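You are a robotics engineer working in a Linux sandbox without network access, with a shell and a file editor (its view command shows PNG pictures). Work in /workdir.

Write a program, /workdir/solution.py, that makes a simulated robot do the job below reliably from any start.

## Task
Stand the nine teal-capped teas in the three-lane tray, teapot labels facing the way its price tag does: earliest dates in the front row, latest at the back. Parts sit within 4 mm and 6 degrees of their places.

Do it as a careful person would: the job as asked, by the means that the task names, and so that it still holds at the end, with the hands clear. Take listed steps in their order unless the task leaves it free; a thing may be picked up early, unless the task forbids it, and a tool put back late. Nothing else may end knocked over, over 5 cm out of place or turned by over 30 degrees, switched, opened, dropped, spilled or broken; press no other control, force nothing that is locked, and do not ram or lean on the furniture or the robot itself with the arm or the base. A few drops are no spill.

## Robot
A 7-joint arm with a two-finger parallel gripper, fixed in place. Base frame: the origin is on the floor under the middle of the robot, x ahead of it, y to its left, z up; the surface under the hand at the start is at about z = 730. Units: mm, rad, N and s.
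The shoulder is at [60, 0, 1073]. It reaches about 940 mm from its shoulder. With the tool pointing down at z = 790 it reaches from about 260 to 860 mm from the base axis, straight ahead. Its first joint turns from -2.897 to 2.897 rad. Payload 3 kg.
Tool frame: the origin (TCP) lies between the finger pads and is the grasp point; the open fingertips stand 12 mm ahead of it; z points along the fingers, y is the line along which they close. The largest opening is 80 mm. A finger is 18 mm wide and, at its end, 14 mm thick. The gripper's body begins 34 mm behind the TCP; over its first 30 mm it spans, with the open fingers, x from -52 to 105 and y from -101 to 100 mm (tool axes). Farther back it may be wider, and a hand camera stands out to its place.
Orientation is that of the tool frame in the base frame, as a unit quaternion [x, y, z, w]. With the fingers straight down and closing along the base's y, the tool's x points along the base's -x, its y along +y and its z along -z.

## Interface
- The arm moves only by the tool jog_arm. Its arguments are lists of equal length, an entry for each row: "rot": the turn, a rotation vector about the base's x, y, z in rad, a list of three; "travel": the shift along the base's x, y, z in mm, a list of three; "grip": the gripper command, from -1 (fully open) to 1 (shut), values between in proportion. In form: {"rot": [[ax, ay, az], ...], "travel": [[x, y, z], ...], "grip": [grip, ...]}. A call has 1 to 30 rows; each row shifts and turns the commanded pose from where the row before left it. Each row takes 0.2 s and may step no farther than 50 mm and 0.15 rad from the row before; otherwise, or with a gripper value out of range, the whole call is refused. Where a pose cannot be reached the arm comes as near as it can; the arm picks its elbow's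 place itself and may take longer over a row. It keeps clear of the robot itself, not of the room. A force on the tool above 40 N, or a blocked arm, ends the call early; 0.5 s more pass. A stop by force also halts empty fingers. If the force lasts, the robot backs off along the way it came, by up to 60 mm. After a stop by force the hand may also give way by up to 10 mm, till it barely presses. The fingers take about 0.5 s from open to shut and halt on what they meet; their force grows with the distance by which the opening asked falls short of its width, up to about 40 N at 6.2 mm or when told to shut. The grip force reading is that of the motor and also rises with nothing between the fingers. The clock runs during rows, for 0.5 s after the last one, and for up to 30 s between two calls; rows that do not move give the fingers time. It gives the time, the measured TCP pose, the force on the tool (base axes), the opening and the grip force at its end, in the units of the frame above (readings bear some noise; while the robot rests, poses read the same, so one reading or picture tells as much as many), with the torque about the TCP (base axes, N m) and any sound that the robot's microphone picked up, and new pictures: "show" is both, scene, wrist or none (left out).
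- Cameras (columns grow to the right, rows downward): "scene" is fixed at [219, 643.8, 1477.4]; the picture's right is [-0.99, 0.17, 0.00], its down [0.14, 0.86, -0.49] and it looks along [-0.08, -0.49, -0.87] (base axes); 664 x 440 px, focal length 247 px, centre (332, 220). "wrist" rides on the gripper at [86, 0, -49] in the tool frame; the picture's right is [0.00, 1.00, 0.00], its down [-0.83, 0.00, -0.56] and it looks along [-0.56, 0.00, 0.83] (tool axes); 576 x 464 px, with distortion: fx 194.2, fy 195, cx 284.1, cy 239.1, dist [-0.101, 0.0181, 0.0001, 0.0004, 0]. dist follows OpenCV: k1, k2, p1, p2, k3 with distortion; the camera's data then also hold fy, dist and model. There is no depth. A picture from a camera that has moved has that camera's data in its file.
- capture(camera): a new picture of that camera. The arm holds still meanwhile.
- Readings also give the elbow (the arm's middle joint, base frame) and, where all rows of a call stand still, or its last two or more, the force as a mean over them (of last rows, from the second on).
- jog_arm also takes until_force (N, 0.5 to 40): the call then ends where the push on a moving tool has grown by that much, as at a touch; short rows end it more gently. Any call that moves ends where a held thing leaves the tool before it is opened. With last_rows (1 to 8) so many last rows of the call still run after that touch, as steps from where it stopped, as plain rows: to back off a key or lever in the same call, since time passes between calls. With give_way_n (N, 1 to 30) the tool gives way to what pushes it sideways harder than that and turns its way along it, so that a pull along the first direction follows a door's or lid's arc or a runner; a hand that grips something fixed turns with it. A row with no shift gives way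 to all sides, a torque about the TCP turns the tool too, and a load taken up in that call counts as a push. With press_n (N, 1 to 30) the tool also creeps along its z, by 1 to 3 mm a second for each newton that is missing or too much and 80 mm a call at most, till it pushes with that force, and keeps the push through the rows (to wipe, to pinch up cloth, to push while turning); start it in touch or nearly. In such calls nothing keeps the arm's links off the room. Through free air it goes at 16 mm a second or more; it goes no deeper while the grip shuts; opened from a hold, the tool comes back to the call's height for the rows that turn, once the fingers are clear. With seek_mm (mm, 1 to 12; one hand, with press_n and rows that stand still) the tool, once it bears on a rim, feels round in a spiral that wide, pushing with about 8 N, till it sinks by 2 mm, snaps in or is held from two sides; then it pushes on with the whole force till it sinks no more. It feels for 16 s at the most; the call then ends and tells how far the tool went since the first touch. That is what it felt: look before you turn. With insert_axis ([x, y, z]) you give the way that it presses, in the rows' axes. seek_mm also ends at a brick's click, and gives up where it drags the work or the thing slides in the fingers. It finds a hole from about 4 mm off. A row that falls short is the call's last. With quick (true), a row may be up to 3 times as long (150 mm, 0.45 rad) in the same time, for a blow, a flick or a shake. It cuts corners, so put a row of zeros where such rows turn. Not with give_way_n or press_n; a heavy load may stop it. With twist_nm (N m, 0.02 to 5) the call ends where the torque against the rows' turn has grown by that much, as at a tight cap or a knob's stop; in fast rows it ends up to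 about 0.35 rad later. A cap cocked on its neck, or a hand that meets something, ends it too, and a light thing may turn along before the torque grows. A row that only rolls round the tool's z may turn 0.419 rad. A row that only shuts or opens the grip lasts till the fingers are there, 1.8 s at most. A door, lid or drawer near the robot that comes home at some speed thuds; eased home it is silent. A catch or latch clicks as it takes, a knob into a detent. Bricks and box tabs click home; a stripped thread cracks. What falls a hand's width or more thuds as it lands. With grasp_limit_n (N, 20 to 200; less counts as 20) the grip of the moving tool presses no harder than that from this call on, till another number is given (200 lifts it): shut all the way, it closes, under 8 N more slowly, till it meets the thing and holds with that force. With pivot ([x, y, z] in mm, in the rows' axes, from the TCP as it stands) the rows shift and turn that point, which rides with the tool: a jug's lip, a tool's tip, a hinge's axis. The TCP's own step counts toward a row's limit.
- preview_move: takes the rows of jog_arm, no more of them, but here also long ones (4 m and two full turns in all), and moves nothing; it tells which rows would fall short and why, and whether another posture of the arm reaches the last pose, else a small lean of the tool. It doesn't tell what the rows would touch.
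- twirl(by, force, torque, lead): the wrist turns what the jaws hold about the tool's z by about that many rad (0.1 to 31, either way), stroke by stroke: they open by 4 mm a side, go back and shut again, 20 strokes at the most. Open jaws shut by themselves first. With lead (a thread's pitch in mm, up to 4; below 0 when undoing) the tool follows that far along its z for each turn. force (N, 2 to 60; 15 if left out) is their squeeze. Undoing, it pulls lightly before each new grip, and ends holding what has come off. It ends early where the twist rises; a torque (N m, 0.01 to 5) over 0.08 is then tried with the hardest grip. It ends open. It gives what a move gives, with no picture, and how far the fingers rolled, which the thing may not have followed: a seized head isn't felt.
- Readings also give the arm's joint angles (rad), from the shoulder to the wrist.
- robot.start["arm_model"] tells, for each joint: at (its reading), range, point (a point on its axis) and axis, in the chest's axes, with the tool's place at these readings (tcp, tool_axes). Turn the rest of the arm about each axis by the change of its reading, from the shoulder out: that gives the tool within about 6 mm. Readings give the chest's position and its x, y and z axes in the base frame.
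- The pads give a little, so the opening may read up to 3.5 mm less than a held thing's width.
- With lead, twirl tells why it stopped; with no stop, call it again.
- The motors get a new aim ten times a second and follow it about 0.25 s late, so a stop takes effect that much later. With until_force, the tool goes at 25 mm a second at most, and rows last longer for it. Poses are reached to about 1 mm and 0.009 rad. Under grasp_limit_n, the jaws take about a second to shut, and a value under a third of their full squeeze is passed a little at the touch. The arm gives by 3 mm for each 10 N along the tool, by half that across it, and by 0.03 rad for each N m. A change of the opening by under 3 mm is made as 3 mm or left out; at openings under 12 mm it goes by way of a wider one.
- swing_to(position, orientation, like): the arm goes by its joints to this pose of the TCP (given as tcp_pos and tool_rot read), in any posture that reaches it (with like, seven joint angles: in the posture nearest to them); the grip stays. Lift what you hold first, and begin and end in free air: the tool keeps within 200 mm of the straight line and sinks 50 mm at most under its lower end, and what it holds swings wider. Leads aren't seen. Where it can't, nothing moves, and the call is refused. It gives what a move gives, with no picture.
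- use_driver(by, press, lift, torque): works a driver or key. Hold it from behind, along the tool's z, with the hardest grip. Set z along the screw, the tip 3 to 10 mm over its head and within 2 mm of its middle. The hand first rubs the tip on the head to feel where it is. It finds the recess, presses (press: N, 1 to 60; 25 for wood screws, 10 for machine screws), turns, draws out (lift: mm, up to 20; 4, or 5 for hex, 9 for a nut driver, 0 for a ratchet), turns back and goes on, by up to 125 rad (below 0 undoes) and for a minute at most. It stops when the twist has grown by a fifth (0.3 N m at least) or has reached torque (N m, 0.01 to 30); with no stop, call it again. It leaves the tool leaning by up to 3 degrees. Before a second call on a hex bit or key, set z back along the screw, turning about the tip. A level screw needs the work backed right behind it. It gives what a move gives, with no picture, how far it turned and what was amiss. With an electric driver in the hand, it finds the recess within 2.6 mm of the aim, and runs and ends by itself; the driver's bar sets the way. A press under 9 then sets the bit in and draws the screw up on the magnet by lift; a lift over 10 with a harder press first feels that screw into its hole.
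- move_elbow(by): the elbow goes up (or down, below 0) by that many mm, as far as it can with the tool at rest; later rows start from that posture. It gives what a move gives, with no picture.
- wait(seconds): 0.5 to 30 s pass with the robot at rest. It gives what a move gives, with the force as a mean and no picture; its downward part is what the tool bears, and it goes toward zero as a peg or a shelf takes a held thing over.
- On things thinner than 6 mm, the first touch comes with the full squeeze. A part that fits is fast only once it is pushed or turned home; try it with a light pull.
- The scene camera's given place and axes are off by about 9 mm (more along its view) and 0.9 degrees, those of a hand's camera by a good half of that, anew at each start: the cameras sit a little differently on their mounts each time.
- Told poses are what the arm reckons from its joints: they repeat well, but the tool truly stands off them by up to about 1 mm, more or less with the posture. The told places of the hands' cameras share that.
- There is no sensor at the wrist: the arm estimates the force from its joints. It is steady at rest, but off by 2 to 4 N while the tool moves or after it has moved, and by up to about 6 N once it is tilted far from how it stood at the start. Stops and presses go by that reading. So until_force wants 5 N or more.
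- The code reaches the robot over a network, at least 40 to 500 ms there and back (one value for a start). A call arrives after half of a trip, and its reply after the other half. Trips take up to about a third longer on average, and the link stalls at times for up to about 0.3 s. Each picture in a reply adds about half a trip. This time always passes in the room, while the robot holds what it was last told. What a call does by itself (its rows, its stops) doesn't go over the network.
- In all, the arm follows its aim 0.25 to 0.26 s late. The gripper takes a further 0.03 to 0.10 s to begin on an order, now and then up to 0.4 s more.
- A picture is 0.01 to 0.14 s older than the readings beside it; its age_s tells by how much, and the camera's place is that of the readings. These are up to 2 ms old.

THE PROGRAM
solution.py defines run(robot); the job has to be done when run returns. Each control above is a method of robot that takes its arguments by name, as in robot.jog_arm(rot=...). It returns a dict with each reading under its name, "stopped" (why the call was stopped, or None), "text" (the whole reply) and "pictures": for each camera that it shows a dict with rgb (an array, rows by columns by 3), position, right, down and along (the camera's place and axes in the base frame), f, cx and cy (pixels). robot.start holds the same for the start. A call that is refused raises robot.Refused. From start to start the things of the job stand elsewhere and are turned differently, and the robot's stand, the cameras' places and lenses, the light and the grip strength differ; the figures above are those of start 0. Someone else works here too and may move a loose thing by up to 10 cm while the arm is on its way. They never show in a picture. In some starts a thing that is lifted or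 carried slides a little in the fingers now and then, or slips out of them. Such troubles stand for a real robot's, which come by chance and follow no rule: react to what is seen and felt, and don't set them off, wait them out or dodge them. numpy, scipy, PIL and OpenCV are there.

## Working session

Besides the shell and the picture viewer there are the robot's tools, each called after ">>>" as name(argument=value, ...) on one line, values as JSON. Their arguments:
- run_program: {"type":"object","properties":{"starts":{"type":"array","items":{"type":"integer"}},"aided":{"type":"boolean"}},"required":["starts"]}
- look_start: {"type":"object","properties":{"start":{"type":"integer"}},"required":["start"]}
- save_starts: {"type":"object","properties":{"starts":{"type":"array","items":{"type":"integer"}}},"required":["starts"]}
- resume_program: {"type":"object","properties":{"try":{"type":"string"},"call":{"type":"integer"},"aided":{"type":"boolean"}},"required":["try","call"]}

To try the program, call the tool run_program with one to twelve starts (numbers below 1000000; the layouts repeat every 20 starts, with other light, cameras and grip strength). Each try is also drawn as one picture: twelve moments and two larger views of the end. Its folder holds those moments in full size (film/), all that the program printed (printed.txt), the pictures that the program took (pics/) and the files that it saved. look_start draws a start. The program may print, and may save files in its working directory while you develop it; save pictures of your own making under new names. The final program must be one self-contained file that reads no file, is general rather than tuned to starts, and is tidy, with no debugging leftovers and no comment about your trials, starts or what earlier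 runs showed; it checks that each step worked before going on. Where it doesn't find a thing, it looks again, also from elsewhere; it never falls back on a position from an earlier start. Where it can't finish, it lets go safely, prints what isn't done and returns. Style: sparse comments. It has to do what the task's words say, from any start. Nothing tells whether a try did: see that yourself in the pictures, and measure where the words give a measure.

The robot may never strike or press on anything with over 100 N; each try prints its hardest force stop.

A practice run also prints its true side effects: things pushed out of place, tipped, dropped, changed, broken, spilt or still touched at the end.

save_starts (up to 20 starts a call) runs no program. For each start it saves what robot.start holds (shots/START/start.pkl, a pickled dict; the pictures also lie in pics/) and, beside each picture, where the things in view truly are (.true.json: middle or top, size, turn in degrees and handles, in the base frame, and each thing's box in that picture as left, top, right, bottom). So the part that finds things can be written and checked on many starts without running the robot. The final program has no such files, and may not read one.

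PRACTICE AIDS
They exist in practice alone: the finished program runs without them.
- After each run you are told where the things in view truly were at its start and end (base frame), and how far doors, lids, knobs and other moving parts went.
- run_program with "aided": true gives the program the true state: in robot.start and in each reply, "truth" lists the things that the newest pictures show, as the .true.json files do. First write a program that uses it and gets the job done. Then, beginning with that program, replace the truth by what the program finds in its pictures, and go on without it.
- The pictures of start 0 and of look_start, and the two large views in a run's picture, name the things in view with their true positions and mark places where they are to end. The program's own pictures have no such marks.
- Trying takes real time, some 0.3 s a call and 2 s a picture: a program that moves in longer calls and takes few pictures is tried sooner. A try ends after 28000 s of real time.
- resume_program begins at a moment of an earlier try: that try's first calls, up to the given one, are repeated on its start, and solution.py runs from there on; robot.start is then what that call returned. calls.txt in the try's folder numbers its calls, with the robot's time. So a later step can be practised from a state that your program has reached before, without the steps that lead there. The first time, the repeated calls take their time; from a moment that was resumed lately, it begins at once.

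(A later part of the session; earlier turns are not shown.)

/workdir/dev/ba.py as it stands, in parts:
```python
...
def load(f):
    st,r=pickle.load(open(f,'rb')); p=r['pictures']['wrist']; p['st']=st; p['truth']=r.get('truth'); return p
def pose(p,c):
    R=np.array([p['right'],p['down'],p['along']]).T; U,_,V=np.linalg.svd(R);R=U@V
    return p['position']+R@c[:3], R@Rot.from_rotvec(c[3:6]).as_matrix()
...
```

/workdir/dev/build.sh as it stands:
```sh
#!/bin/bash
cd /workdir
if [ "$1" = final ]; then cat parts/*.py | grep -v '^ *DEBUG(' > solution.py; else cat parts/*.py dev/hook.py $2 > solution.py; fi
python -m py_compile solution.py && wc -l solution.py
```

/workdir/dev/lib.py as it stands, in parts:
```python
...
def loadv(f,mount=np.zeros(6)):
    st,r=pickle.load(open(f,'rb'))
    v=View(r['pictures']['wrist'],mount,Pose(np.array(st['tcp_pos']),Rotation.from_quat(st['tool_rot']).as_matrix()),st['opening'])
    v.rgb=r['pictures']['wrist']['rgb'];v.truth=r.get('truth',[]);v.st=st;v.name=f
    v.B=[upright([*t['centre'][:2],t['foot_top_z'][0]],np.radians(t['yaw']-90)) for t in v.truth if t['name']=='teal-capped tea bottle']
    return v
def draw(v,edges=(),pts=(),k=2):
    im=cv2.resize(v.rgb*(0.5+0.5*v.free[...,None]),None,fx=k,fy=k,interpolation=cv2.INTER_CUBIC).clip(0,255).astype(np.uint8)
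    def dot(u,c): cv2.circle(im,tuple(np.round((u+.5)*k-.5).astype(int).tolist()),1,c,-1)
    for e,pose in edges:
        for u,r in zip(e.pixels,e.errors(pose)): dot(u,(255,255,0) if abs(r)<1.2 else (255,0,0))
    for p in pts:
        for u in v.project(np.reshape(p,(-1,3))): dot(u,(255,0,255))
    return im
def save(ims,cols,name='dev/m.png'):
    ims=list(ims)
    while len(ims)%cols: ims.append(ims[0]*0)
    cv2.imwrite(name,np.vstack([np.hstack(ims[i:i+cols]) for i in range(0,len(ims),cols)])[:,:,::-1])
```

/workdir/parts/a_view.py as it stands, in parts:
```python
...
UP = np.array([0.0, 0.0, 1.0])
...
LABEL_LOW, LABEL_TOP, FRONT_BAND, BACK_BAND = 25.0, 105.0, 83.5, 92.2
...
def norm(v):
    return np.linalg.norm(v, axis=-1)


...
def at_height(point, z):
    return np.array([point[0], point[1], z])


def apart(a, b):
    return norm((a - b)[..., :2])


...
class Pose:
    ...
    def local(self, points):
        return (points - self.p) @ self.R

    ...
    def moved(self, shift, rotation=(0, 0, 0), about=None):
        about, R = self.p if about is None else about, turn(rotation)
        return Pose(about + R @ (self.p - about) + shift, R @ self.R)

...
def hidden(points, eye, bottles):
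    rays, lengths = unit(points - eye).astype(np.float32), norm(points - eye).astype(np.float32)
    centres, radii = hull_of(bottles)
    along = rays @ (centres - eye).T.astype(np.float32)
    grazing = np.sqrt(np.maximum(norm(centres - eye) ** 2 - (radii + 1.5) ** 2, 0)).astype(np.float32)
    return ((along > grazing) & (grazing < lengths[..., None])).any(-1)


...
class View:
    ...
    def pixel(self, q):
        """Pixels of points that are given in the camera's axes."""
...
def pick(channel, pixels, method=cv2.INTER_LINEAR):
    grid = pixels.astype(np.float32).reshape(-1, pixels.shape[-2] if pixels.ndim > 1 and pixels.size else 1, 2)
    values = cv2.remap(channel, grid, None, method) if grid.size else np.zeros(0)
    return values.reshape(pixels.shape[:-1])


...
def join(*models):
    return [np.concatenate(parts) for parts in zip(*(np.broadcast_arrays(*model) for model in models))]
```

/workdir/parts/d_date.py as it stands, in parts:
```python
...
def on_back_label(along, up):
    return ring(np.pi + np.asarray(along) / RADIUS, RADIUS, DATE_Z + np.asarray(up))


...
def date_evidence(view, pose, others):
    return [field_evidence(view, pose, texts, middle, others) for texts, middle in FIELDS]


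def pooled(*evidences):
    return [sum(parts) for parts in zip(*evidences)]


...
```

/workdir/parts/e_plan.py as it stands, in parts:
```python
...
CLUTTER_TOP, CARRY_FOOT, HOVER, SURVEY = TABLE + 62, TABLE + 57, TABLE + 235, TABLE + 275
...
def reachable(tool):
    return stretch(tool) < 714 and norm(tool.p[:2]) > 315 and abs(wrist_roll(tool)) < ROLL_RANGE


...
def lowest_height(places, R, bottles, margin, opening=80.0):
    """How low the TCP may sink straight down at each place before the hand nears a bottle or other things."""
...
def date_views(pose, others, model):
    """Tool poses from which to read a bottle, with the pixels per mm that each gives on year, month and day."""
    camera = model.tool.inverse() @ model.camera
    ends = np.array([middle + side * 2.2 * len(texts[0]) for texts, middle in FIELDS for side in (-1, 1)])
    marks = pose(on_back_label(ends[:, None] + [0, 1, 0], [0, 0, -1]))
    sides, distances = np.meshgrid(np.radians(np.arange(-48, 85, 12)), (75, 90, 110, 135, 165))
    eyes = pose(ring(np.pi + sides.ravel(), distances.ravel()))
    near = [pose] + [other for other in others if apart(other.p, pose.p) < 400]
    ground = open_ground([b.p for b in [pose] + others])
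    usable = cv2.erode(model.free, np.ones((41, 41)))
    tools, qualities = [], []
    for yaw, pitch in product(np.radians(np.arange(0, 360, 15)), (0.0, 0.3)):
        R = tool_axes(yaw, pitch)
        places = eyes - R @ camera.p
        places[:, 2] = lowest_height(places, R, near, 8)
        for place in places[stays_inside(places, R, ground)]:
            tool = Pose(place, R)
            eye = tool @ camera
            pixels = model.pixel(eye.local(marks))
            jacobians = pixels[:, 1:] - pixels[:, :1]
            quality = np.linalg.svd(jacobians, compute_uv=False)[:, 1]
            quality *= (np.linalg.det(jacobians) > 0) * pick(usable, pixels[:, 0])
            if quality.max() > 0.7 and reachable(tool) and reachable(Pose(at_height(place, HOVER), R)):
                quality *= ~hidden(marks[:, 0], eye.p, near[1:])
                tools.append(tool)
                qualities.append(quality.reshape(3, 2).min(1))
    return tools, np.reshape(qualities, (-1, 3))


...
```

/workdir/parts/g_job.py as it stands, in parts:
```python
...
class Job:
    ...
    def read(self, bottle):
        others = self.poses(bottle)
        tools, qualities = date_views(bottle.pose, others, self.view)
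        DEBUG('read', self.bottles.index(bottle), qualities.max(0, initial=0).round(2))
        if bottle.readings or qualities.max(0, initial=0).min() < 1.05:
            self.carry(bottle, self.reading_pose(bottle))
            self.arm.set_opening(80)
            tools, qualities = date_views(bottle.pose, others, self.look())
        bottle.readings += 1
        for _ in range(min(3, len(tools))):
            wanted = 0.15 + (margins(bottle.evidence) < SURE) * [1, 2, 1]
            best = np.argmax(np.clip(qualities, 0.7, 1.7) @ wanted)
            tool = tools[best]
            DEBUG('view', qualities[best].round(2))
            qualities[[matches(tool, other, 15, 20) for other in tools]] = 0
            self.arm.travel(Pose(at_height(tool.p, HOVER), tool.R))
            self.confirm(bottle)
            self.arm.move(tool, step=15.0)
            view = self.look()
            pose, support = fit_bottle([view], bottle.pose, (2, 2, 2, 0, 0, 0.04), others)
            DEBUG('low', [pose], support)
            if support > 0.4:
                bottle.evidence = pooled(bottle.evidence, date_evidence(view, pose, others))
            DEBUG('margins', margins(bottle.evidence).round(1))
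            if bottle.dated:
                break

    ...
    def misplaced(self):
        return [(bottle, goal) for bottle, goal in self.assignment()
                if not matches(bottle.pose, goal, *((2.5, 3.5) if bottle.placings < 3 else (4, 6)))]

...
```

```bash
cd /workdir; wc -l parts/*; grep -v "glide\|jog_arm\|swing_to\|assign" runs/007_start9/log.txt | cut -c1-190 | head -190
```

```text
  267 parts/a_view.py
  131 parts/b_bottle.py
  103 parts/c_tray.py
  130 parts/d_date.py
  166 parts/e_plan.py
   65 parts/f_arm.py
  325 parts/g_job.py
 1187 total
2 PIC 1 scene  cpu 0
5 PIC 2 wrist  cpu 1
8 PIC 3 wrist  cpu 1
11 PIC 4 wrist  cpu 1
14 PIC 5 wrist  cpu 1
17 PIC 6 wrist  cpu 1
20 PIC 7 wrist  cpu 1
23 PIC 8 wrist  cpu 1
26 PIC 9 wrist  cpu 1
29 PIC 10 wrist  cpu 1
32 PIC 11 wrist  cpu 1
  # calib [-3.1646  3.1711  5.0396 -0.005   0.0015 -0.0026] wobble [0.0576 0.0534 0.0492 0.0001 0.0001 0.    ] 9
  # tray 1.04 0.90
35 PIC 12 wrist [] cpu 7
  # calib [-3.0469  0.8535 10.6469 -0.0019  0.0006  0.0026] wobble [0.1819 0.0839 0.1621 0.0002 0.0004 0.0001] 9
  # found <[311.2 438.3 806.8] yaw 119.4 tilt 0.0 ERR [ 0.2  0.3 -0.2] 0.4 t0>
      <[669.9 -27.8 807.2] yaw 117.7 tilt 0.0 ERR [-0.1  0.2  0.2] -0.3 t0>
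      <[758.9   1.4 806.6] yaw -27.6 tilt 0.0 ERR [-0.1  0.4 -0.4] -0.6 t0>
      <[608.2  50.9 807.8] yaw 58.1 tilt 0.0 ERR [ 0.2 -0.1  0.8] 0.1 t0>
      <[657.5 130.  807.5] yaw 156.7 tilt 0.0 ERR [ 0.5 -0.   0.5] -1.3 t0>
      <[219.4 401.5 806.8] yaw 143.9 tilt 0.0 ERR [ 0.4 -0.5 -0.2] -0.1 t0>
      <[150.5 461.  807. ] yaw -160.8 tilt 0.0 ERR [ 0.5 -0.  -0. ] 0.2 t0>
      <[242.4 498.  806.9] yaw 34.1 tilt 0.0 ERR [ 0.4 -0.  -0.1] 0.1 t0>
      <[173.6 557.4 806.4] yaw 158.9 tilt 0.0 ERR [-0.4  0.4 -0.6] -0.1 t0> <[437.6 267.6 739.3] -44.91>
  # read 1 [1.13 1.62 3.27]
  # view [0.   1.62 1.4 ]
38 PIC 13 wrist [('front stop', [711.0, 223.0, 756.0], -45.0, 0)] cpu 11
40 PIC 14 wrist [] cpu 12
  # low <[669.6 -27.  806.9] yaw 121.8 tilt 0.0 ERR [-0.4  1.  -0.1] 3.8 t0> 0.92
  # field [('MAR', 0.913), ('MAY', 0.753), ('JAN', 0.673)] [4.27 1.64] 3
  # field [('12', 0.941), ('18', 0.904), ('13', 0.898)] [2.79 1.56] 2
  # margins [ 0.  13.8  5.6]
  # view [1.   1.29 1.34]
44 PIC 15 wrist [] cpu 12
  # confirm <[669.8 -27.9 807.3] yaw 117.6 tilt 0.0 ERR [-0.2  0.1  0.3] -0.4 t0> 0.96 [-0.1 -0.1  0.1] -0.20
46 PIC 16 wrist [] cpu 12
  # low <[670. -28. 807.] yaw 118.5 tilt 0.0 ERR [ 0. -0.  0.] 0.5 t0> 0.95
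  # field [('27', 0.95), ('32', 0.894), ('33', 0.894)] [2.67 1.14] 2
  # field [('MAR', 0.946), ('MAY', 0.814), ('NOV', 0.737)] [2.5  1.38] 3
  # field [('12', 0.95), ('13', 0.921), ('11', 0.918)] [2.13 1.4 ] 2
  # margins [ 4.7 25.2 10.4]
  # read 2 [1.98 1.38 1.41]
  # view [1.09 1.38 1.35]
50 PIC 17 wrist [] cpu 13
52 PIC 18 wrist [] cpu 13
  # low <[759.5   2.  807. ] yaw -25.9 tilt 0.0 ERR [ 0.5  1.  -0. ] 1.1 t0> 0.78
  # field [('27', 0.94), ('32', 0.9), ('25', 0.899)] [2.22 1.25] 2
  # field [('AUG', 0.942), ('APR', 0.813), ('MAY', 0.762)] [2.95 1.46] 2
  # field [('20', 0.966), ('29', 0.957), ('26', 0.951)] [4.03 1.43] 2
  # margins [ 3.9 12.2  2.1]
  # read 3 [3.61 2.67 2.71]
  # view [1.67 2.1  1.8 ]
56 PIC 19 wrist [] cpu 14
  # confirm <[607.7  51.2 807.3] yaw 58.6 tilt 0.0 ERR [-0.3  0.2  0.3] 0.6 t0> 0.93 [-0.5  0.3 -0.5] 0.40
58 PIC 20 wrist [] cpu 14
  # low <[607.7  51.6 808.6] yaw 59.2 tilt 0.0 ERR [-0.3  0.6  1.6] 1.2 t0> 1.00
  # field [('27', 0.939), ('32', 0.838), ('29', 0.836)] [2.47 2.04] 1
  # field [('MAY', 0.964), ('MAR', 0.8), ('AUG', 0.602)] [3.45 2.25] 2
  # field [('16', 0.963), ('15', 0.935), ('10', 0.931)] [5.38 1.98] 2
  # margins [19.2 32.5  9.8]
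  # read 4 [1.66 1.54 1.84]
  # view [1.17 1.36 1.02]
62 PIC 21 wrist [] cpu 15
64 PIC 22 wrist [] cpu 15
  # low <[657.4 129.7 808.2] yaw 158.9 tilt 0.0 ERR [ 0.4 -0.3  1.2] 0.9 t0> 0.89
  # field [('27', 0.944), ('25', 0.891), ('32', 0.885)] [3.51 1.23] 2
  # field [('MAR', 0.934), ('MAY', 0.821), ('APR', 0.763)] [2.3  1.44] 3
  # field [('12', 0.93), ('16', 0.903), ('18', 0.898)] [1.74 1.32] 2
  # margins [ 4.8 10.1  2.7]
  # read 0 [2.47 1.58 1.78]
  # view [2.   1.54 0.  ]
68 PIC 23 wrist [] cpu 16
  # confirm <[311.1 437.9 807.1] yaw 118.9 tilt 0.0 ERR [ 0.1 -0.1  0.1] -0.1 t0> 0.97 [-0.1 -0.4  0.3] -0.50
70 PIC 24 wrist [] cpu 16
  # low <[310.7 438.5 808. ] yaw 119.8 tilt 0.0 ERR [-0.3  0.5  1. ] 0.8 t0> 0.93
  # field [('27', 0.964), ('32', 0.824), ('29', 0.804)] [3.18 2.12] 1
  # field [('MAY', 0.949), ('MAR', 0.798), ('JUN', 0.594)] [4.56 1.84] 2
  # margins [29.8 22.6  0. ]
  # view [0.   0.   1.78]
74 PIC 25 wrist [] cpu 16
76 PIC 26 wrist [] cpu 16
  # low <[311.  438.8 807.8] yaw 118.5 tilt 0.0 ERR [0.  0.8 0.8] -0.5 t0> 0.76
  # field [('16', 0.969), ('18', 0.957), ('19', 0.938)] [3.57 1.84] 2
  # margins [29.8 22.6  4.7]
  # read 5 [3.85 2.69 2.61]
  # view [1.53 2.05 1.73]
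80 PIC 27 wrist [] cpu 17
  # confirm <[218.9 401.  808.4] yaw 143.9 tilt 0.0 ERR [-0.1 -1.   1.4] -0.1 t0> 0.92 [-0.5 -0.5  1.6] -0.00
82 PIC 28 wrist [] cpu 17
  # low <[218.4 400.9 808.8] yaw 144.7 tilt 0.0 ERR [-0.6 -1.1  1.8] 0.7 t0> 0.91
  # field [('27', 0.91), ('32', 0.844), ('29', 0.831)] [2.82 1.97] 2
  # field [('AUG', 0.917), ('APR', 0.769), ('MAY', 0.688)] [3.87 2.28] 2
  # field [('20', 0.951), ('29', 0.908), ('26', 0.901)] [6.54 2.  ] 2
  # margins [10.6 20.1 11.6]
  # read 7 [1.15 0.84 1.1 ]
88 PIC 29 wrist [] cpu 20
  # confirm <[242.1 497.8 806.3] yaw 34.6 tilt 0.0 ERR [ 0.1 -0.2 -0.7] 0.6 t0> 0.96 [-0.3 -0.2 -0.6] 0.40
93 PIC 30 wrist [('teal-capped tea bottle', [242.0, 498.0, 812.0], 168.0, 0)] cpu 20
  # in_hand <[242.5 497.7 811.8] yaw 169.2 tilt 0.6 ERR [ 0.5 -0.3 -0.2] 1.2 t0> 0.85 [0.1 0.1 0. ] [-0.4  0.2 -0. ]
96 PIC 31 wrist [] cpu 20
  # in_hand <[241.8 498.2 806.9] yaw 168.7 tilt 0.2 ERR [ 0.8  0.2 -0.1] 0.7 t0> 0.88 [-0.  -0.2  0.1] [-0.2  0.   0.4]
  # touch [-0.6 -0.1  0. ] [-0.2  0.  -0.5]
99 PIC 32 wrist [] cpu 20
  # confirm <[240.8 497.9 806.2] yaw 168.7 tilt 0.0 ERR [-0.2 -0.1 -0.8] 0.7 t0> 0.95 [-1.   0.  -0.7] 0.10
101 PIC 33 wrist [] cpu 20
  # view [0.   1.74 1.35]
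105 PIC 34 wrist [] cpu 21
107 PIC 35 wrist [] cpu 21
  # low <[240.7 498.4 808. ] yaw 169.6 tilt 0.0 ERR [-0.3  0.4  1. ] 1.6 t0> 0.89
  # field [('MAR', 0.915), ('MAY', 0.779), ('APR', 0.731)] [3.35 1.91] 3
  # field [('12', 0.917), ('11', 0.892), ('22', 0.89)] [2.21 1.83] 2
  # margins [ 0.  17.2  4.3]
  # view [1.59 0.   0.  ]
111 PIC 36 wrist [] cpu 21
113 PIC 37 wrist [] cpu 22
  # low <[242.  498.3 805.9] yaw 166.5 tilt 0.0 ERR [ 1.   0.3 -1.1] -1.5 t0> 0.97
  # field [('27', 0.929), ('32', 0.885), ('31', 0.861)] [2.38 1.61] 2
  # margins [ 6.  17.2  4.3]
  # read 8 [1.55 1.63 1.59]
  # view [0.   1.63 0.91]
117 PIC 38 wrist [] cpu 22
119 PIC 39 wrist [] cpu 22
  # low <[173.6 557.4 806.4] yaw 158.9 tilt 0.0 ERR [-0.4  0.4 -0.6] -0.1 t0> 0.00
  # margins [0. 0. 0.]
  # view [1.16 1.32 0.91]
123 PIC 40 wrist [] cpu 22
125 PIC 41 wrist [] cpu 22
  # low <[173.4 556.9 806.8] yaw 160.1 tilt 0.0 ERR [-0.6 -0.1 -0.2] 1.1 t0> 0.88
  # field [('27', 0.94), ('32', 0.88), ('25', 0.865)] [3.22 1.25] 2
  # field [('AUG', 0.935), ('MAY', 0.819), ('APR', 0.815)] [2.32 1.4 ] 2
  # margins [5.1 9.8 0. ]
  # view [0.   0.   1.59]
129 PIC 42 wrist [] cpu 23
131 PIC 43 wrist [] cpu 23
  # low <[173.6 557.4 806.4] yaw 158.9 tilt 0.0 ERR [-0.4  0.4 -0.6] -0.1 t0> 0.00
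  # margins [5.1 9.8 0. ]
  # read 8 [1.55 1.62 1.3 ]
137 PIC 44 wrist [('yellow lane tag', [270.0, 656.0, 757.0], -45.0, 0)] cpu 25
  # confirm <[173.6 557.7 805.9] yaw 159.1 tilt 0.0 ERR [-0.4  0.7 -1.1] 0.1 t0> 0.82 [-0.1  0.2 -0.5] 0.30
142 PIC 45 wrist [('teal-capped tea bottle', [174.0, 557.0, 813.0], 114.0, 0)] cpu 25
  # in_hand <[174.  557.7 812.4] yaw 113.8 tilt 0.2 ERR [-0.   0.7 -0.6] -0.2 t0> 0.79 [-0.2  0.2 -0.4] [ 0.2 -0.1 -0.1]
145 PIC 46 wrist [] cpu 25
  # in_hand <[173.9 557.7 807. ] yaw 113.3 tilt 0.3 ERR [-0.1  0.7 -0. ] -0.7 t0> 0.80 [-0.1  0.  -0.9] [ 0.2 -0.1  0.6]
  # touch [0.7 0.4 0.6] [ 0.1 -0.3 -0.6]
148 PIC 47 wrist [] cpu 25
  # confirm <[173.7 557.7 805.5] yaw 114.5 tilt 0.0 ERR [-0.3  0.7 -1.5] 0.5 t0> 0.84 [-0.6 -0.2 -1.5] 1.30
150 PIC 48 wrist [] cpu 26
  # view [0.84 1.08 1.05]
154 PIC 49 wrist [] cpu 26
  # confirm <[173.7 557.5 806.5] yaw 115.0 tilt 0.0 ERR [-0.3  0.5 -0.5] 1.0 t0> 0.91 [ 0.  -0.1  1. ] 0.50
156 PIC 50 wrist [] cpu 26
  # low <[173.  557.2 807. ] yaw 114.6 tilt 0.0 ERR [-1.   0.2 -0. ] 0.6 t0> 0.77
  # field [('27', 0.922), ('25', 0.896), ('33', 0.896)] [1.95 0.98] 2
  # field [('AUG', 0.941), ('APR', 0.85), ('MAY', 0.824)] [2.36 1.16] 2
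  # field [('20', 0.963), ('29', 0.96), ('25', 0.958)] [2.7  1.13] 2
  # margins [ 6.6 16.1  0.4]
  # read 6 [1.88 1.59 1.99]
  # view [0.   1.59 1.92]
160 PIC 51 wrist [] cpu 27
  # confirm <[150.7 461.4 806.3] yaw -161.8 tilt 0.0 ERR [ 0.7  0.4 -0.7] -0.8 t0> 0.81 [ 0.1  0.5 -0.7] -1.00
162 PIC 52 wrist [] cpu 27
  # low <[150.8 460.9 807.9] yaw -160.9 tilt 0.0 ERR [ 0.8 -0.1  0.9] 0.1 t0> 0.95
  # field [('MAY', 0.962), ('MAR', 0.823), ('NOV', 0.707)] [3.3  1.82] 2
  # field [('16', 0.972), ('18', 0.96), ('19', 0.947)] [2.47 2.  ] 2
  # margins [ 0.  24.2  5.6]
  # view [1.88 0.   0.  ]
166 PIC 53 wrist [] cpu 27
168 PIC 54 wrist [] cpu 27
  # low <[150.9 462.  806.8] yaw -161.5 tilt 0.0 ERR [ 0.9  1.  -0.2] -0.5 t0> 0.84
  # field [('27', 0.953), ('32', 0.841), ('33', 0.824)] [2.74 2.11] 2
  # margins [23.3 24.2  5.6]
174 PIC 55 wrist [] cpu 28
  # confirm <[311.5 438.1 806.6] yaw 118.3 tilt 0.0 ERR [ 0.5  0.1 -0.4] -0.7 t0> 0.86 [ 0.3  0.3 -0.5] -0.50
178 PIC 56 wrist [('teal-capped tea bottle', [311.0, 439.0, 860.0], 119.0, 0)] cpu 28
  # in_hand <[311.3 438.5 860.3] yaw 119.6 tilt 0.3 ERR [ 0.3 -0.5  0.3] 0.6 t0> 0.92 [-0.1  0.1 -0.2] [-0.2  0.3 -1.2]
  # route []
180 PIC 57 wrist [('teal-capped tea bottle', [438.0, 268.0, 861.0], -45.0, 0)] cpu 28
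  # in_hand <[438.1 268.3 861.1] yaw -43.9 tilt 0.7 ERR [0.1 0.3 0.1] 1.1 t0> 0.81 [ 0.2  0.1 -0.8] [-0.2 -0.7 -0.8]
183 PIC 58 wrist [('teal-capped tea bottle', [438.0, 267.0, 812.0], -45.0, 1)] cpu 28
  # in_hand <[437.7 266.8 813.8] yaw -44.8 tilt 0.6 ERR [-0.3 -0.2  1.8] 0.2 t1> 0.82 [ 0.9 -0.4 -2. ] [-0.1 -0.6 -0.1]
  # touch [ 1.1 -0.5  1.5] [-0.  -0.6  0.1]
186 PIC 59 wrist [] cpu 28
  # confirm <[438.1 266.5 811.5] yaw -44.2 tilt 0.0 ERR [ 0.1  0.5 -0.5] 0.8 t0> 0.85 [-0.4 -0.3 -2.3] 0.60
192 PIC 60 wrist [] cpu 28
  # confirm <[219.3 401.5 806. ] yaw 143.7 tilt 0.0 ERR [ 0.3 -0.5 -1. ] -0.3 t0> 0.95 [ 0.4  0.5 -2.4] -0.20
196 PIC 61 wrist [('teal-capped tea bottle', [220.0, 401.0, 860.0], 144.0, 0)] cpu 28
  # in_hand <[220.  401.2 860.1] yaw 143.8 tilt 0.5 ERR [-0.   0.2  0.1] -0.2 t0> 0.91 [ 0.   0.1 -0.4] [-0.2  0.4 -0.1]
  # route [array([475.7   , 332.2983])]
198 PIC 62 wrist [('teal-capped tea bottle', [484.0, 314.0, 860.0], -45.0, 0)] cpu 28
  # in_hand <[484.3 313.8 860.5] yaw -45.1 tilt 0.6 ERR [ 0.3 -0.2  0.5] -0.1 t0> 0.79 [ 0.3 -0.1 -1. ] [ 0.  -0.5  0.4]
```

View /workdir/runs/007_start9/film.png

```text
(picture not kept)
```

```bash
cd /workdir && grep "touch\|TROUBLE\|route" runs/007_start9/log.txt | cut -c1-150; tail -n 11 runs/007_start9/log.txt | cut -c1-200; cat > dev/t8.py <<'E'
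exec(open('dev/lib.py').read())
import re
D=sys.argv[1]
m=np.array(re.findall(r'calib \[(.*?)\]',open(D+'/log.txt').read())[-1].split(),float)
ims=[]
for n in sys.argv[2:]:
    v=loadv(f'{D}/{int(n):03d}w.pkl',m)
    ims.append(draw(v,pts=[b(on_back_label(np.array([-10,0,7,14,23]),0)) for b in v.B if apart(b.p,v.camera.p)<170],k=1))
save(ims,min(3,len(ims)))
E
python dev/t8.py runs/007_start9 14 39 43 37 26 54
```

```text
  # touch [-0.6 -0.1  0. ] [-0.2  0.  -0.5]
  # touch [0.7 0.4 0.6] [ 0.1 -0.3 -0.6]
  # route []
  # touch [ 1.1 -0.5  1.5] [-0.  -0.6  0.1]
  # route [array([475.7   , 332.2983])]
  # touch [ 0.6 -0.1  0.2] [-0.1 -0.2 -0.4]
  # route [array([400.3   , 201.7017])]
  # touch [ 0.1 -1.1  0.1] [-0.5  0.   0.7]
  # route []
  # touch [-1.2  1.1 -0. ] [0.3 0.5 0.4]
  # touch [-0.6 -0.2 -0.4] [-0.   0.2  0.1]
  # route [array([241. , 573.4]), array([278.7   , 563.2983])]
  # touch [ 1.6 -0.2  0.1] [-0.5 -0.1 -1.2]
  # touch [-0.4  0.   0.1] [0.2 0.  0.5]
  # route [array([325.7017, 276.3   ])]
  # touch [ 0.5  0.  -0.2] [ 0.1 -0.1  0.1]
  # route []
  # touch [-0.4 -0.2  0.6] [ 0.1  0.4 -0.4]
  # route [array([548.2983, 259.7   ])]
  # touch [1.4 0.9 0.1] [0.3 0.1 0.2]
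  # touch [-1.1 -0.5  0.1] [-0.1  0.3 -0.7]
  # route []
  # touch [ 0.2 -0.3 -0. ] [-0.1 -0.   1.1]
350 PIC 105 wrist [] cpu 33
  # found <[441.3 179.5 812.6] yaw -45.1 tilt 0.0 ERR [0.3 0.5 0.6] -0.1 t0>
      <[482.9 221.8 812.4] yaw -46.7 tilt 0.0 ERR [-0.1  0.8  0.4] -1.7 t0>
      <[395.3 223.7 812.2] yaw -41.7 tilt 0.0 ERR [ 0.3 -0.3  0.2] 3.3 t0>
      <[525.1 264.3 812.2] yaw -44.2 tilt 0.0 ERR [0.1 0.3 0.2] 0.8 t0>
      <[438.1 266.2 812.6] yaw -44.7 tilt 0.0 ERR [0.1 0.2 0.6] 0.3 t0>
      <[350.4 270.6 812.7] yaw -45.2 tilt 0.0 ERR [ 0.4 -0.4  0.7] 0.8 t0>
      <[480.3 309.7 812.7] yaw -44.9 tilt 0.0 ERR [ 0.3 -0.3  0.7] 0.1 t0>
      <[391.1 313.7 812.4] yaw -45.7 tilt 0.0 ERR [ 0.1 -0.3  0.4] 0.3 t0>
      <[432.9 355.  812.2] yaw -45.4 tilt 0.0 ERR [-0.1 -0.   0.2] -0.4 t0> <[437.6 267.6 739.3] -44.91>
  # assign ['16 MAY 27', '20 AUG 27', '12 MAR 27', '16 MAY 27', '20 AUG 27', '12 MAR 27', '16 MAY 27', '20 AUG 27', '12 MAR 27'] [4 6 2 7 8 5 1 3 0]
```

View /workdir/dev/m.png

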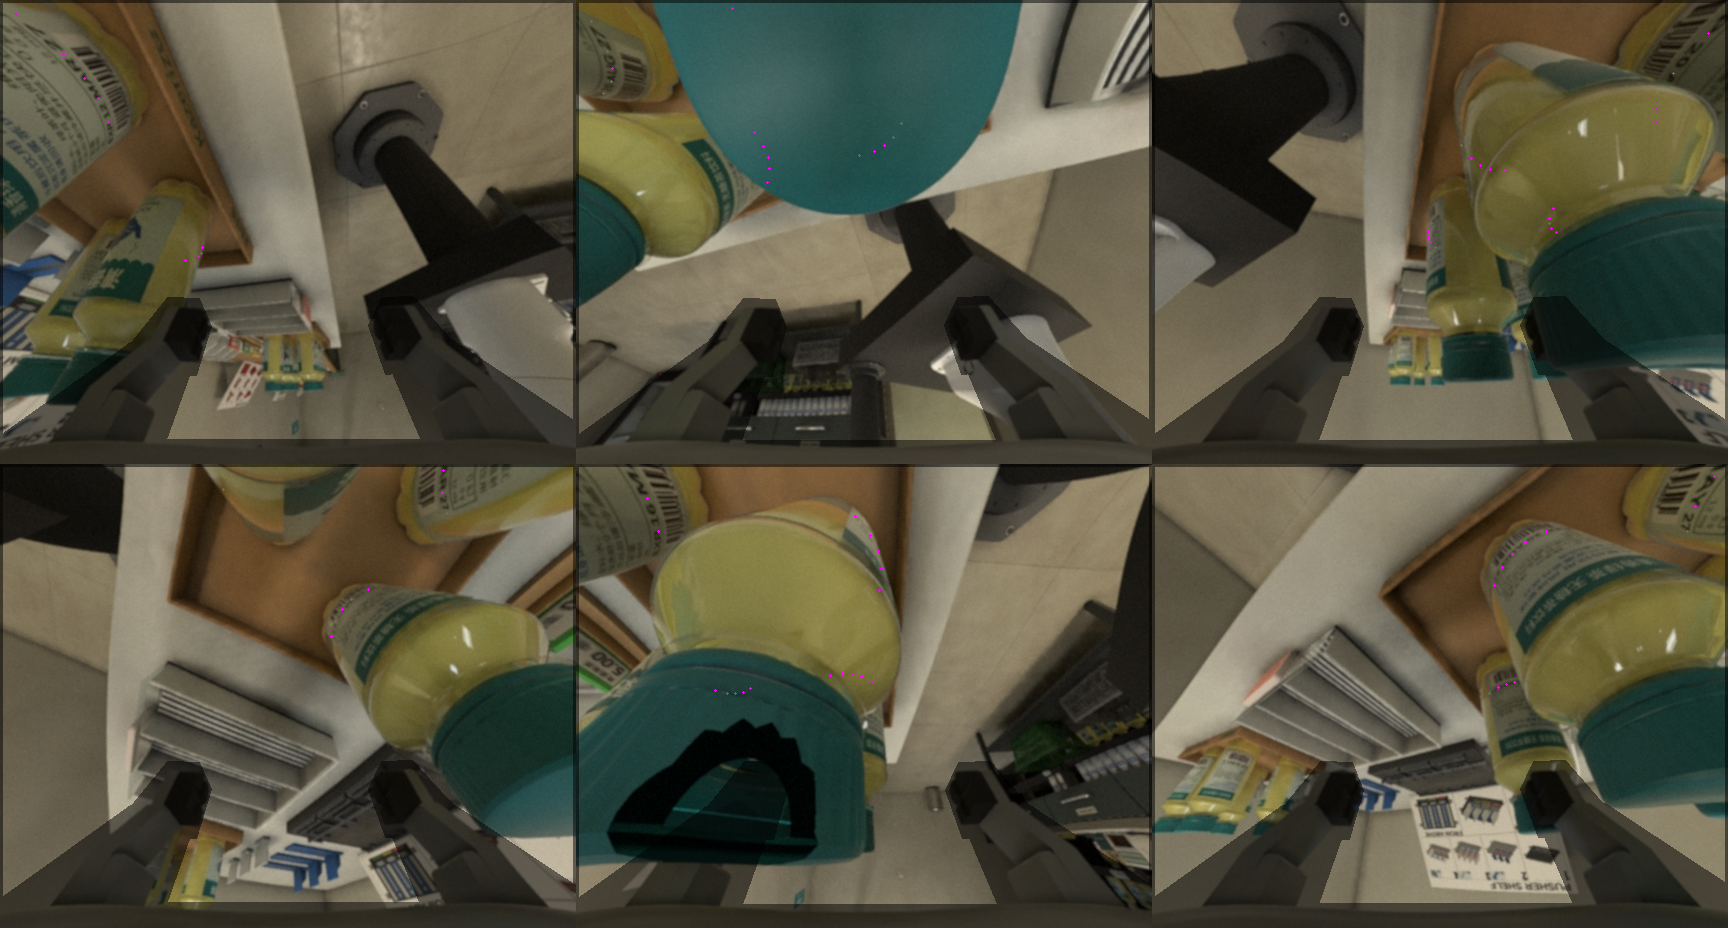

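```bash
cd /workdir && python - <<'E'
s=open('parts/e_plan.py').read()
s=s.replace("lowest_height(places, R, near, 8)","lowest_height(places, R, near, 12)")
s=s.replace('''            if quality.max() > 0.7 and reachable(tool) and reachable(Pose(at_height(place, HOVER), R)):
                quality *= ~hidden(marks[:, 0], eye.p, near[1:])
                tools.append(tool)
                qualities.append(quality.reshape(3, 2).min(1))
''','''            if quality.min() < 0.5 or pick(usable, model.pixel(eye.local(pose(UP * LABEL_TOP)))) < 1:
                continue
            if reachable(tool) and reachable(Pose(at_height(place, HOVER), R)):
                if not hidden(marks[:, 0], eye.p, near[1:]).any():
                    tools.append(tool)
                    qualities.append(quality.reshape(3, 2).min(1))
''').replace("np.arange(-48, 85, 12)), (75, 90, 110, 135, 165)","np.arange(-20, 61, 8)), (75, 85, 97, 112, 130, 155)")
open('parts/e_plan.py','w').write(s)
E
cat > dev/t4.py <<'E'
exec(open('dev/lib.py').read())
for s in (10,9,18,12):
    D=f'runs/005_start{s}/';v=loadv(D+'002s.pkl',np.load(D+'c.npy'))
    t=time.time();o=[]
    def best(b,b0):
        T,Q=date_views(b,[x for x in v.B if x is not b0],v)
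        return '/'.join(f'{q:.1f}' for q in Q[Q.min(1).argmax()]) if len(Q) else '-'
    print(s,*[best(b,b) for b in v.B],round(time.time()-t,1))
    for i in (1,6): print('   turned',i,*[best(v.B[i].moved(0,UP*k*np.pi/4),v.B[i]) for k in range(1,8)])
E
python dev/t4.py
```

```text
10 0.6/0.7/0.6 0.8/0.7/0.5 1.3/1.2/1.0 0.7/0.9/1.0 0.9/1.3/1.3 0.8/0.9/0.7 0.9/0.9/0.7 0.8/1.2/1.3 1.1/1.3/1.1 3.3
   turned 1 0.7/1.0/1.0 0.9/1.0/0.8 0.7/0.8/0.7 - 0.8/0.9/0.9 0.6/0.8/0.7 0.7/0.9/0.8
   turned 6 0.6/0.7/0.6 0.7/0.8/0.7 1.0/0.9/0.6 0.7/0.8/0.6 0.7/0.7/0.5 0.7/0.7/0.5 -
9 0.6/0.7/0.6 - 1.3/1.3/1.0 0.8/1.1/1.2 1.2/1.4/1.2 0.8/0.9/0.8 0.7/0.9/0.7 1.0/1.1/0.9 1.1/1.3/1.1 3.9
   turned 1 0.8/0.9/0.7 0.9/1.0/0.9 0.7/0.9/0.7 0.5/0.7/0.7 0.8/1.0/0.9 0.6/0.7/0.6 0.8/1.0/0.9
   turned 6 0.7/0.8/0.7 0.8/1.0/0.8 0.7/0.8/0.6 0.8/0.9/0.7 0.5/0.7/0.6 0.6/0.8/0.6 1.0/0.9/0.6
18 0.6/0.7/0.6 0.8/0.7/0.5 1.3/1.2/0.9 0.7/1.0/1.1 1.3/1.4/1.2 0.8/0.9/0.8 0.7/0.9/0.7 1.0/1.1/1.0 1.0/1.3/1.2 3.5
   turned 1 0.7/0.8/0.8 1.0/1.1/0.9 0.9/0.9/0.7 - 0.8/1.0/0.9 0.8/1.0/0.9 0.8/0.9/0.8
   turned 6 0.6/0.8/0.6 0.8/0.9/0.8 0.7/0.8/0.6 0.7/0.9/0.8 - 0.5/0.7/0.6 0.9/0.9/0.5
12 0.6/0.7/0.6 0.8/0.7/0.5 1.0/1.1/0.9 0.8/1.1/1.2 1.0/1.2/1.1 0.8/0.9/0.8 0.7/0.8/0.6 1.2/1.3/1.0 1.2/1.3/1.0 2.4
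   turned 1 0.7/0.7/0.6 0.8/0.9/0.8 0.8/0.8/0.7 - 0.7/0.9/0.8 - 0.7/0.9/0.8
   turned 6 0.6/0.7/0.6 0.9/0.9/0.8 0.9/0.8/0.6 0.7/0.8/0.8 - - -
```

```bash
cd /workdir && python - <<'E'
s=open('parts/e_plan.py').read()
s=s.replace("lowest_height(places, R, near, 12)","lowest_height(places, R, near, 10)")
s=s.replace('''            if quality.min() < 0.5 or pick(usable, model.pixel(eye.local(pose(UP * LABEL_TOP)))) < 1:
                continue
            if reachable(tool) and''','''            if quality.min() > 0.5 and reachable(tool) and''').replace("np.arange(-20, 61, 8)","np.arange(-36, 69, 8)")
open('parts/e_plan.py','w').write(s)
E
python dev/t4.py
```

```text
10 1.0/1.0/0.7 0.8/0.7/0.5 1.2/1.2/1.1 1.0/1.3/1.5 1.4/1.7/1.5 1.1/1.2/1.0 0.9/1.0/0.9 1.3/1.4/1.3 1.6/1.9/1.4 3.5
   turned 1 0.8/1.0/1.0 1.0/1.1/1.0 1.4/1.6/1.1 1.5/1.2/0.5 1.1/1.2/1.0 0.6/0.8/0.7 0.8/0.9/0.8
   turned 6 2.3/1.9/1.2 1.0/1.1/1.1 1.3/1.3/0.9 0.7/0.9/0.9 0.7/0.8/0.6 0.7/0.8/0.6 0.7/0.7/0.5
9 1.5/1.5/0.8 - 1.6/1.5/1.2 0.9/1.3/1.4 1.6/2.1/1.8 1.1/1.1/1.0 1.1/1.4/1.4 1.3/1.6/1.6 1.6/2.0/1.7 3.1
   turned 1 1.0/1.1/0.9 1.1/1.2/1.1 1.4/1.4/1.1 0.5/0.7/0.8 0.9/1.1/1.2 0.6/0.7/0.6 0.9/1.0/0.9
   turned 6 1.4/1.6/1.0 1.3/1.3/1.1 1.2/1.3/0.8 0.8/0.9/0.7 0.5/0.7/0.6 0.6/0.8/0.7 1.0/0.9/0.6
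18 1.4/1.4/0.8 0.8/0.8/0.5 1.5/1.4/1.2 0.8/1.2/1.3 1.7/2.0/1.7 1.0/1.0/0.9 1.1/1.4/1.3 1.2/1.4/1.4 1.6/1.9/1.4 3.4
   turned 1 0.8/1.0/0.9 1.0/1.1/1.0 1.1/1.3/1.0 1.6/1.3/0.6 0.9/1.2/1.2 0.8/1.0/0.9 0.8/0.9/0.8
   turned 6 1.0/1.4/1.4 1.1/1.2/1.0 1.0/1.1/0.7 0.8/0.9/0.9 0.5/0.7/0.6 0.5/0.7/0.6 1.0/0.9/0.6
12 1.0/1.2/0.8 0.8/0.7/0.5 1.4/1.4/1.1 1.0/1.3/1.4 1.5/1.7/1.5 0.9/1.1/0.9 0.8/0.8/0.6 1.6/1.8/1.4 1.4/1.7/1.7 4.1
   turned 1 1.0/1.1/1.1 1.0/1.1/1.1 1.3/1.3/1.0 - 0.9/1.0/1.0 - 0.8/0.9/0.8
   turned 6 0.9/1.3/1.3 1.1/1.1/1.0 1.1/1.0/0.7 0.7/0.9/0.8 - - -
```

```bash
cd /workdir && python - <<'E'
s=open('parts/e_plan.py').read()
a=s.index("            if quality.min() > 0.5 and reachable(tool)");b=s.index("    return tools, np.reshape")
s=s[:a]+'''            if quality[2:4].min() > 0.7 and reachable(tool) and reachable(Pose(at_height(place, HOVER), R)):
                tools.append(tool)
                qualities.append((quality * ~hidden(marks[:, 0], eye.p, near[1:])).reshape(3, 2).min(1))
'''+s[b:]
open('parts/e_plan.py','w').write(s)
s=open('parts/g_job.py').read()
s=s.replace('''            if support > 0.4:
                bottle.evidence = pooled(bottle.evidence, date_evidence(view, pose, others))
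''','''            bottle.evidence = pooled(bottle.evidence, date_evidence(view, pose if support > 0.4 else bottle.pose, others))
''')
s=s.replace("np.clip(qualities, 0.7, 1.7) @ wanted","np.clip(qualities, 0.4, 1.5) @ wanted")
s=s.replace("(2.5, 3.5) if","(2.5, 4.5) if")
open('parts/g_job.py','w').write(s)
E
cat > dev/ev.py <<'E'
import sys,re,glob,pickle,numpy as np
for D in sorted(sum([glob.glob(a) for a in sys.argv[1:]],[])):
    L=open(D+'/log.txt').read()
    fs=sorted(glob.glob(D+'/*w.pkl'))
    T=None;out=''
    for f in fs[::-1][:40]:
        tr=pickle.load(open(f,'rb'))[1].get('truth',[])
        if f==fs[-1]: B=[t for t in tr if t['name']=='teal-capped tea bottle']
        T=[t for t in tr if t['name']=='three-lane tray']
        if T: break
    if T:
        T=T[0];a=np.radians(T['yaw']);ex=np.array([np.cos(a),np.sin(a)]);ey=np.array([-ex[1],ex[0]]);c=np.array(T['centre'][:2])+3.8*ey
        P=np.array([[(b['centre'][:2]-c)@ex,(b['centre'][:2]-c)@ey] for b in B]);S=np.round(P/[65,60.5])
        out=f"n={len(B)} rows={''.join('FMB'[int(np.clip(r,-1,1))+1] for r in S[:,1])} maxpos={np.linalg.norm(P-np.clip(S,-1,1)*[65,60.5],axis=1).max():.1f} maxyaw={max(abs((b['yaw']-T['yaw']+180)%360-180) for b in B)} tilt={max(b['tilt'] for b in B)}"
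    A=re.findall(r'assign (\[.*?\])',L)
    print(D,out,'pics',len(fs),'touch',L.count('# touch'),'high',L.count('route None'),'cpu',re.findall(r'cpu (\d+)',L)[-1],sorted(set(eval(A[-1]))) if A else None)
    for m in re.finditer(r'TROUBLE.*|.*REFUSED.*',L): print('    after pic',re.findall(r'PIC (\d+)',L[:m.start()])[-1:],m.group()[:150])
E
dev/build.sh; python dev/ev.py runs/007*
```

```text
1232 solution.py
runs/007_start9 n=9 rows=BFMMBFBFM maxpos=2.1 maxyaw=1.0 tilt=0 pics 104 touch 14 high 0 cpu 33 ['12 MAR 27', '16 MAY 27', '20 AUG 27']
    after pic ['48'] 152 swing_to REFUSED it found no way there; nothing moved
```

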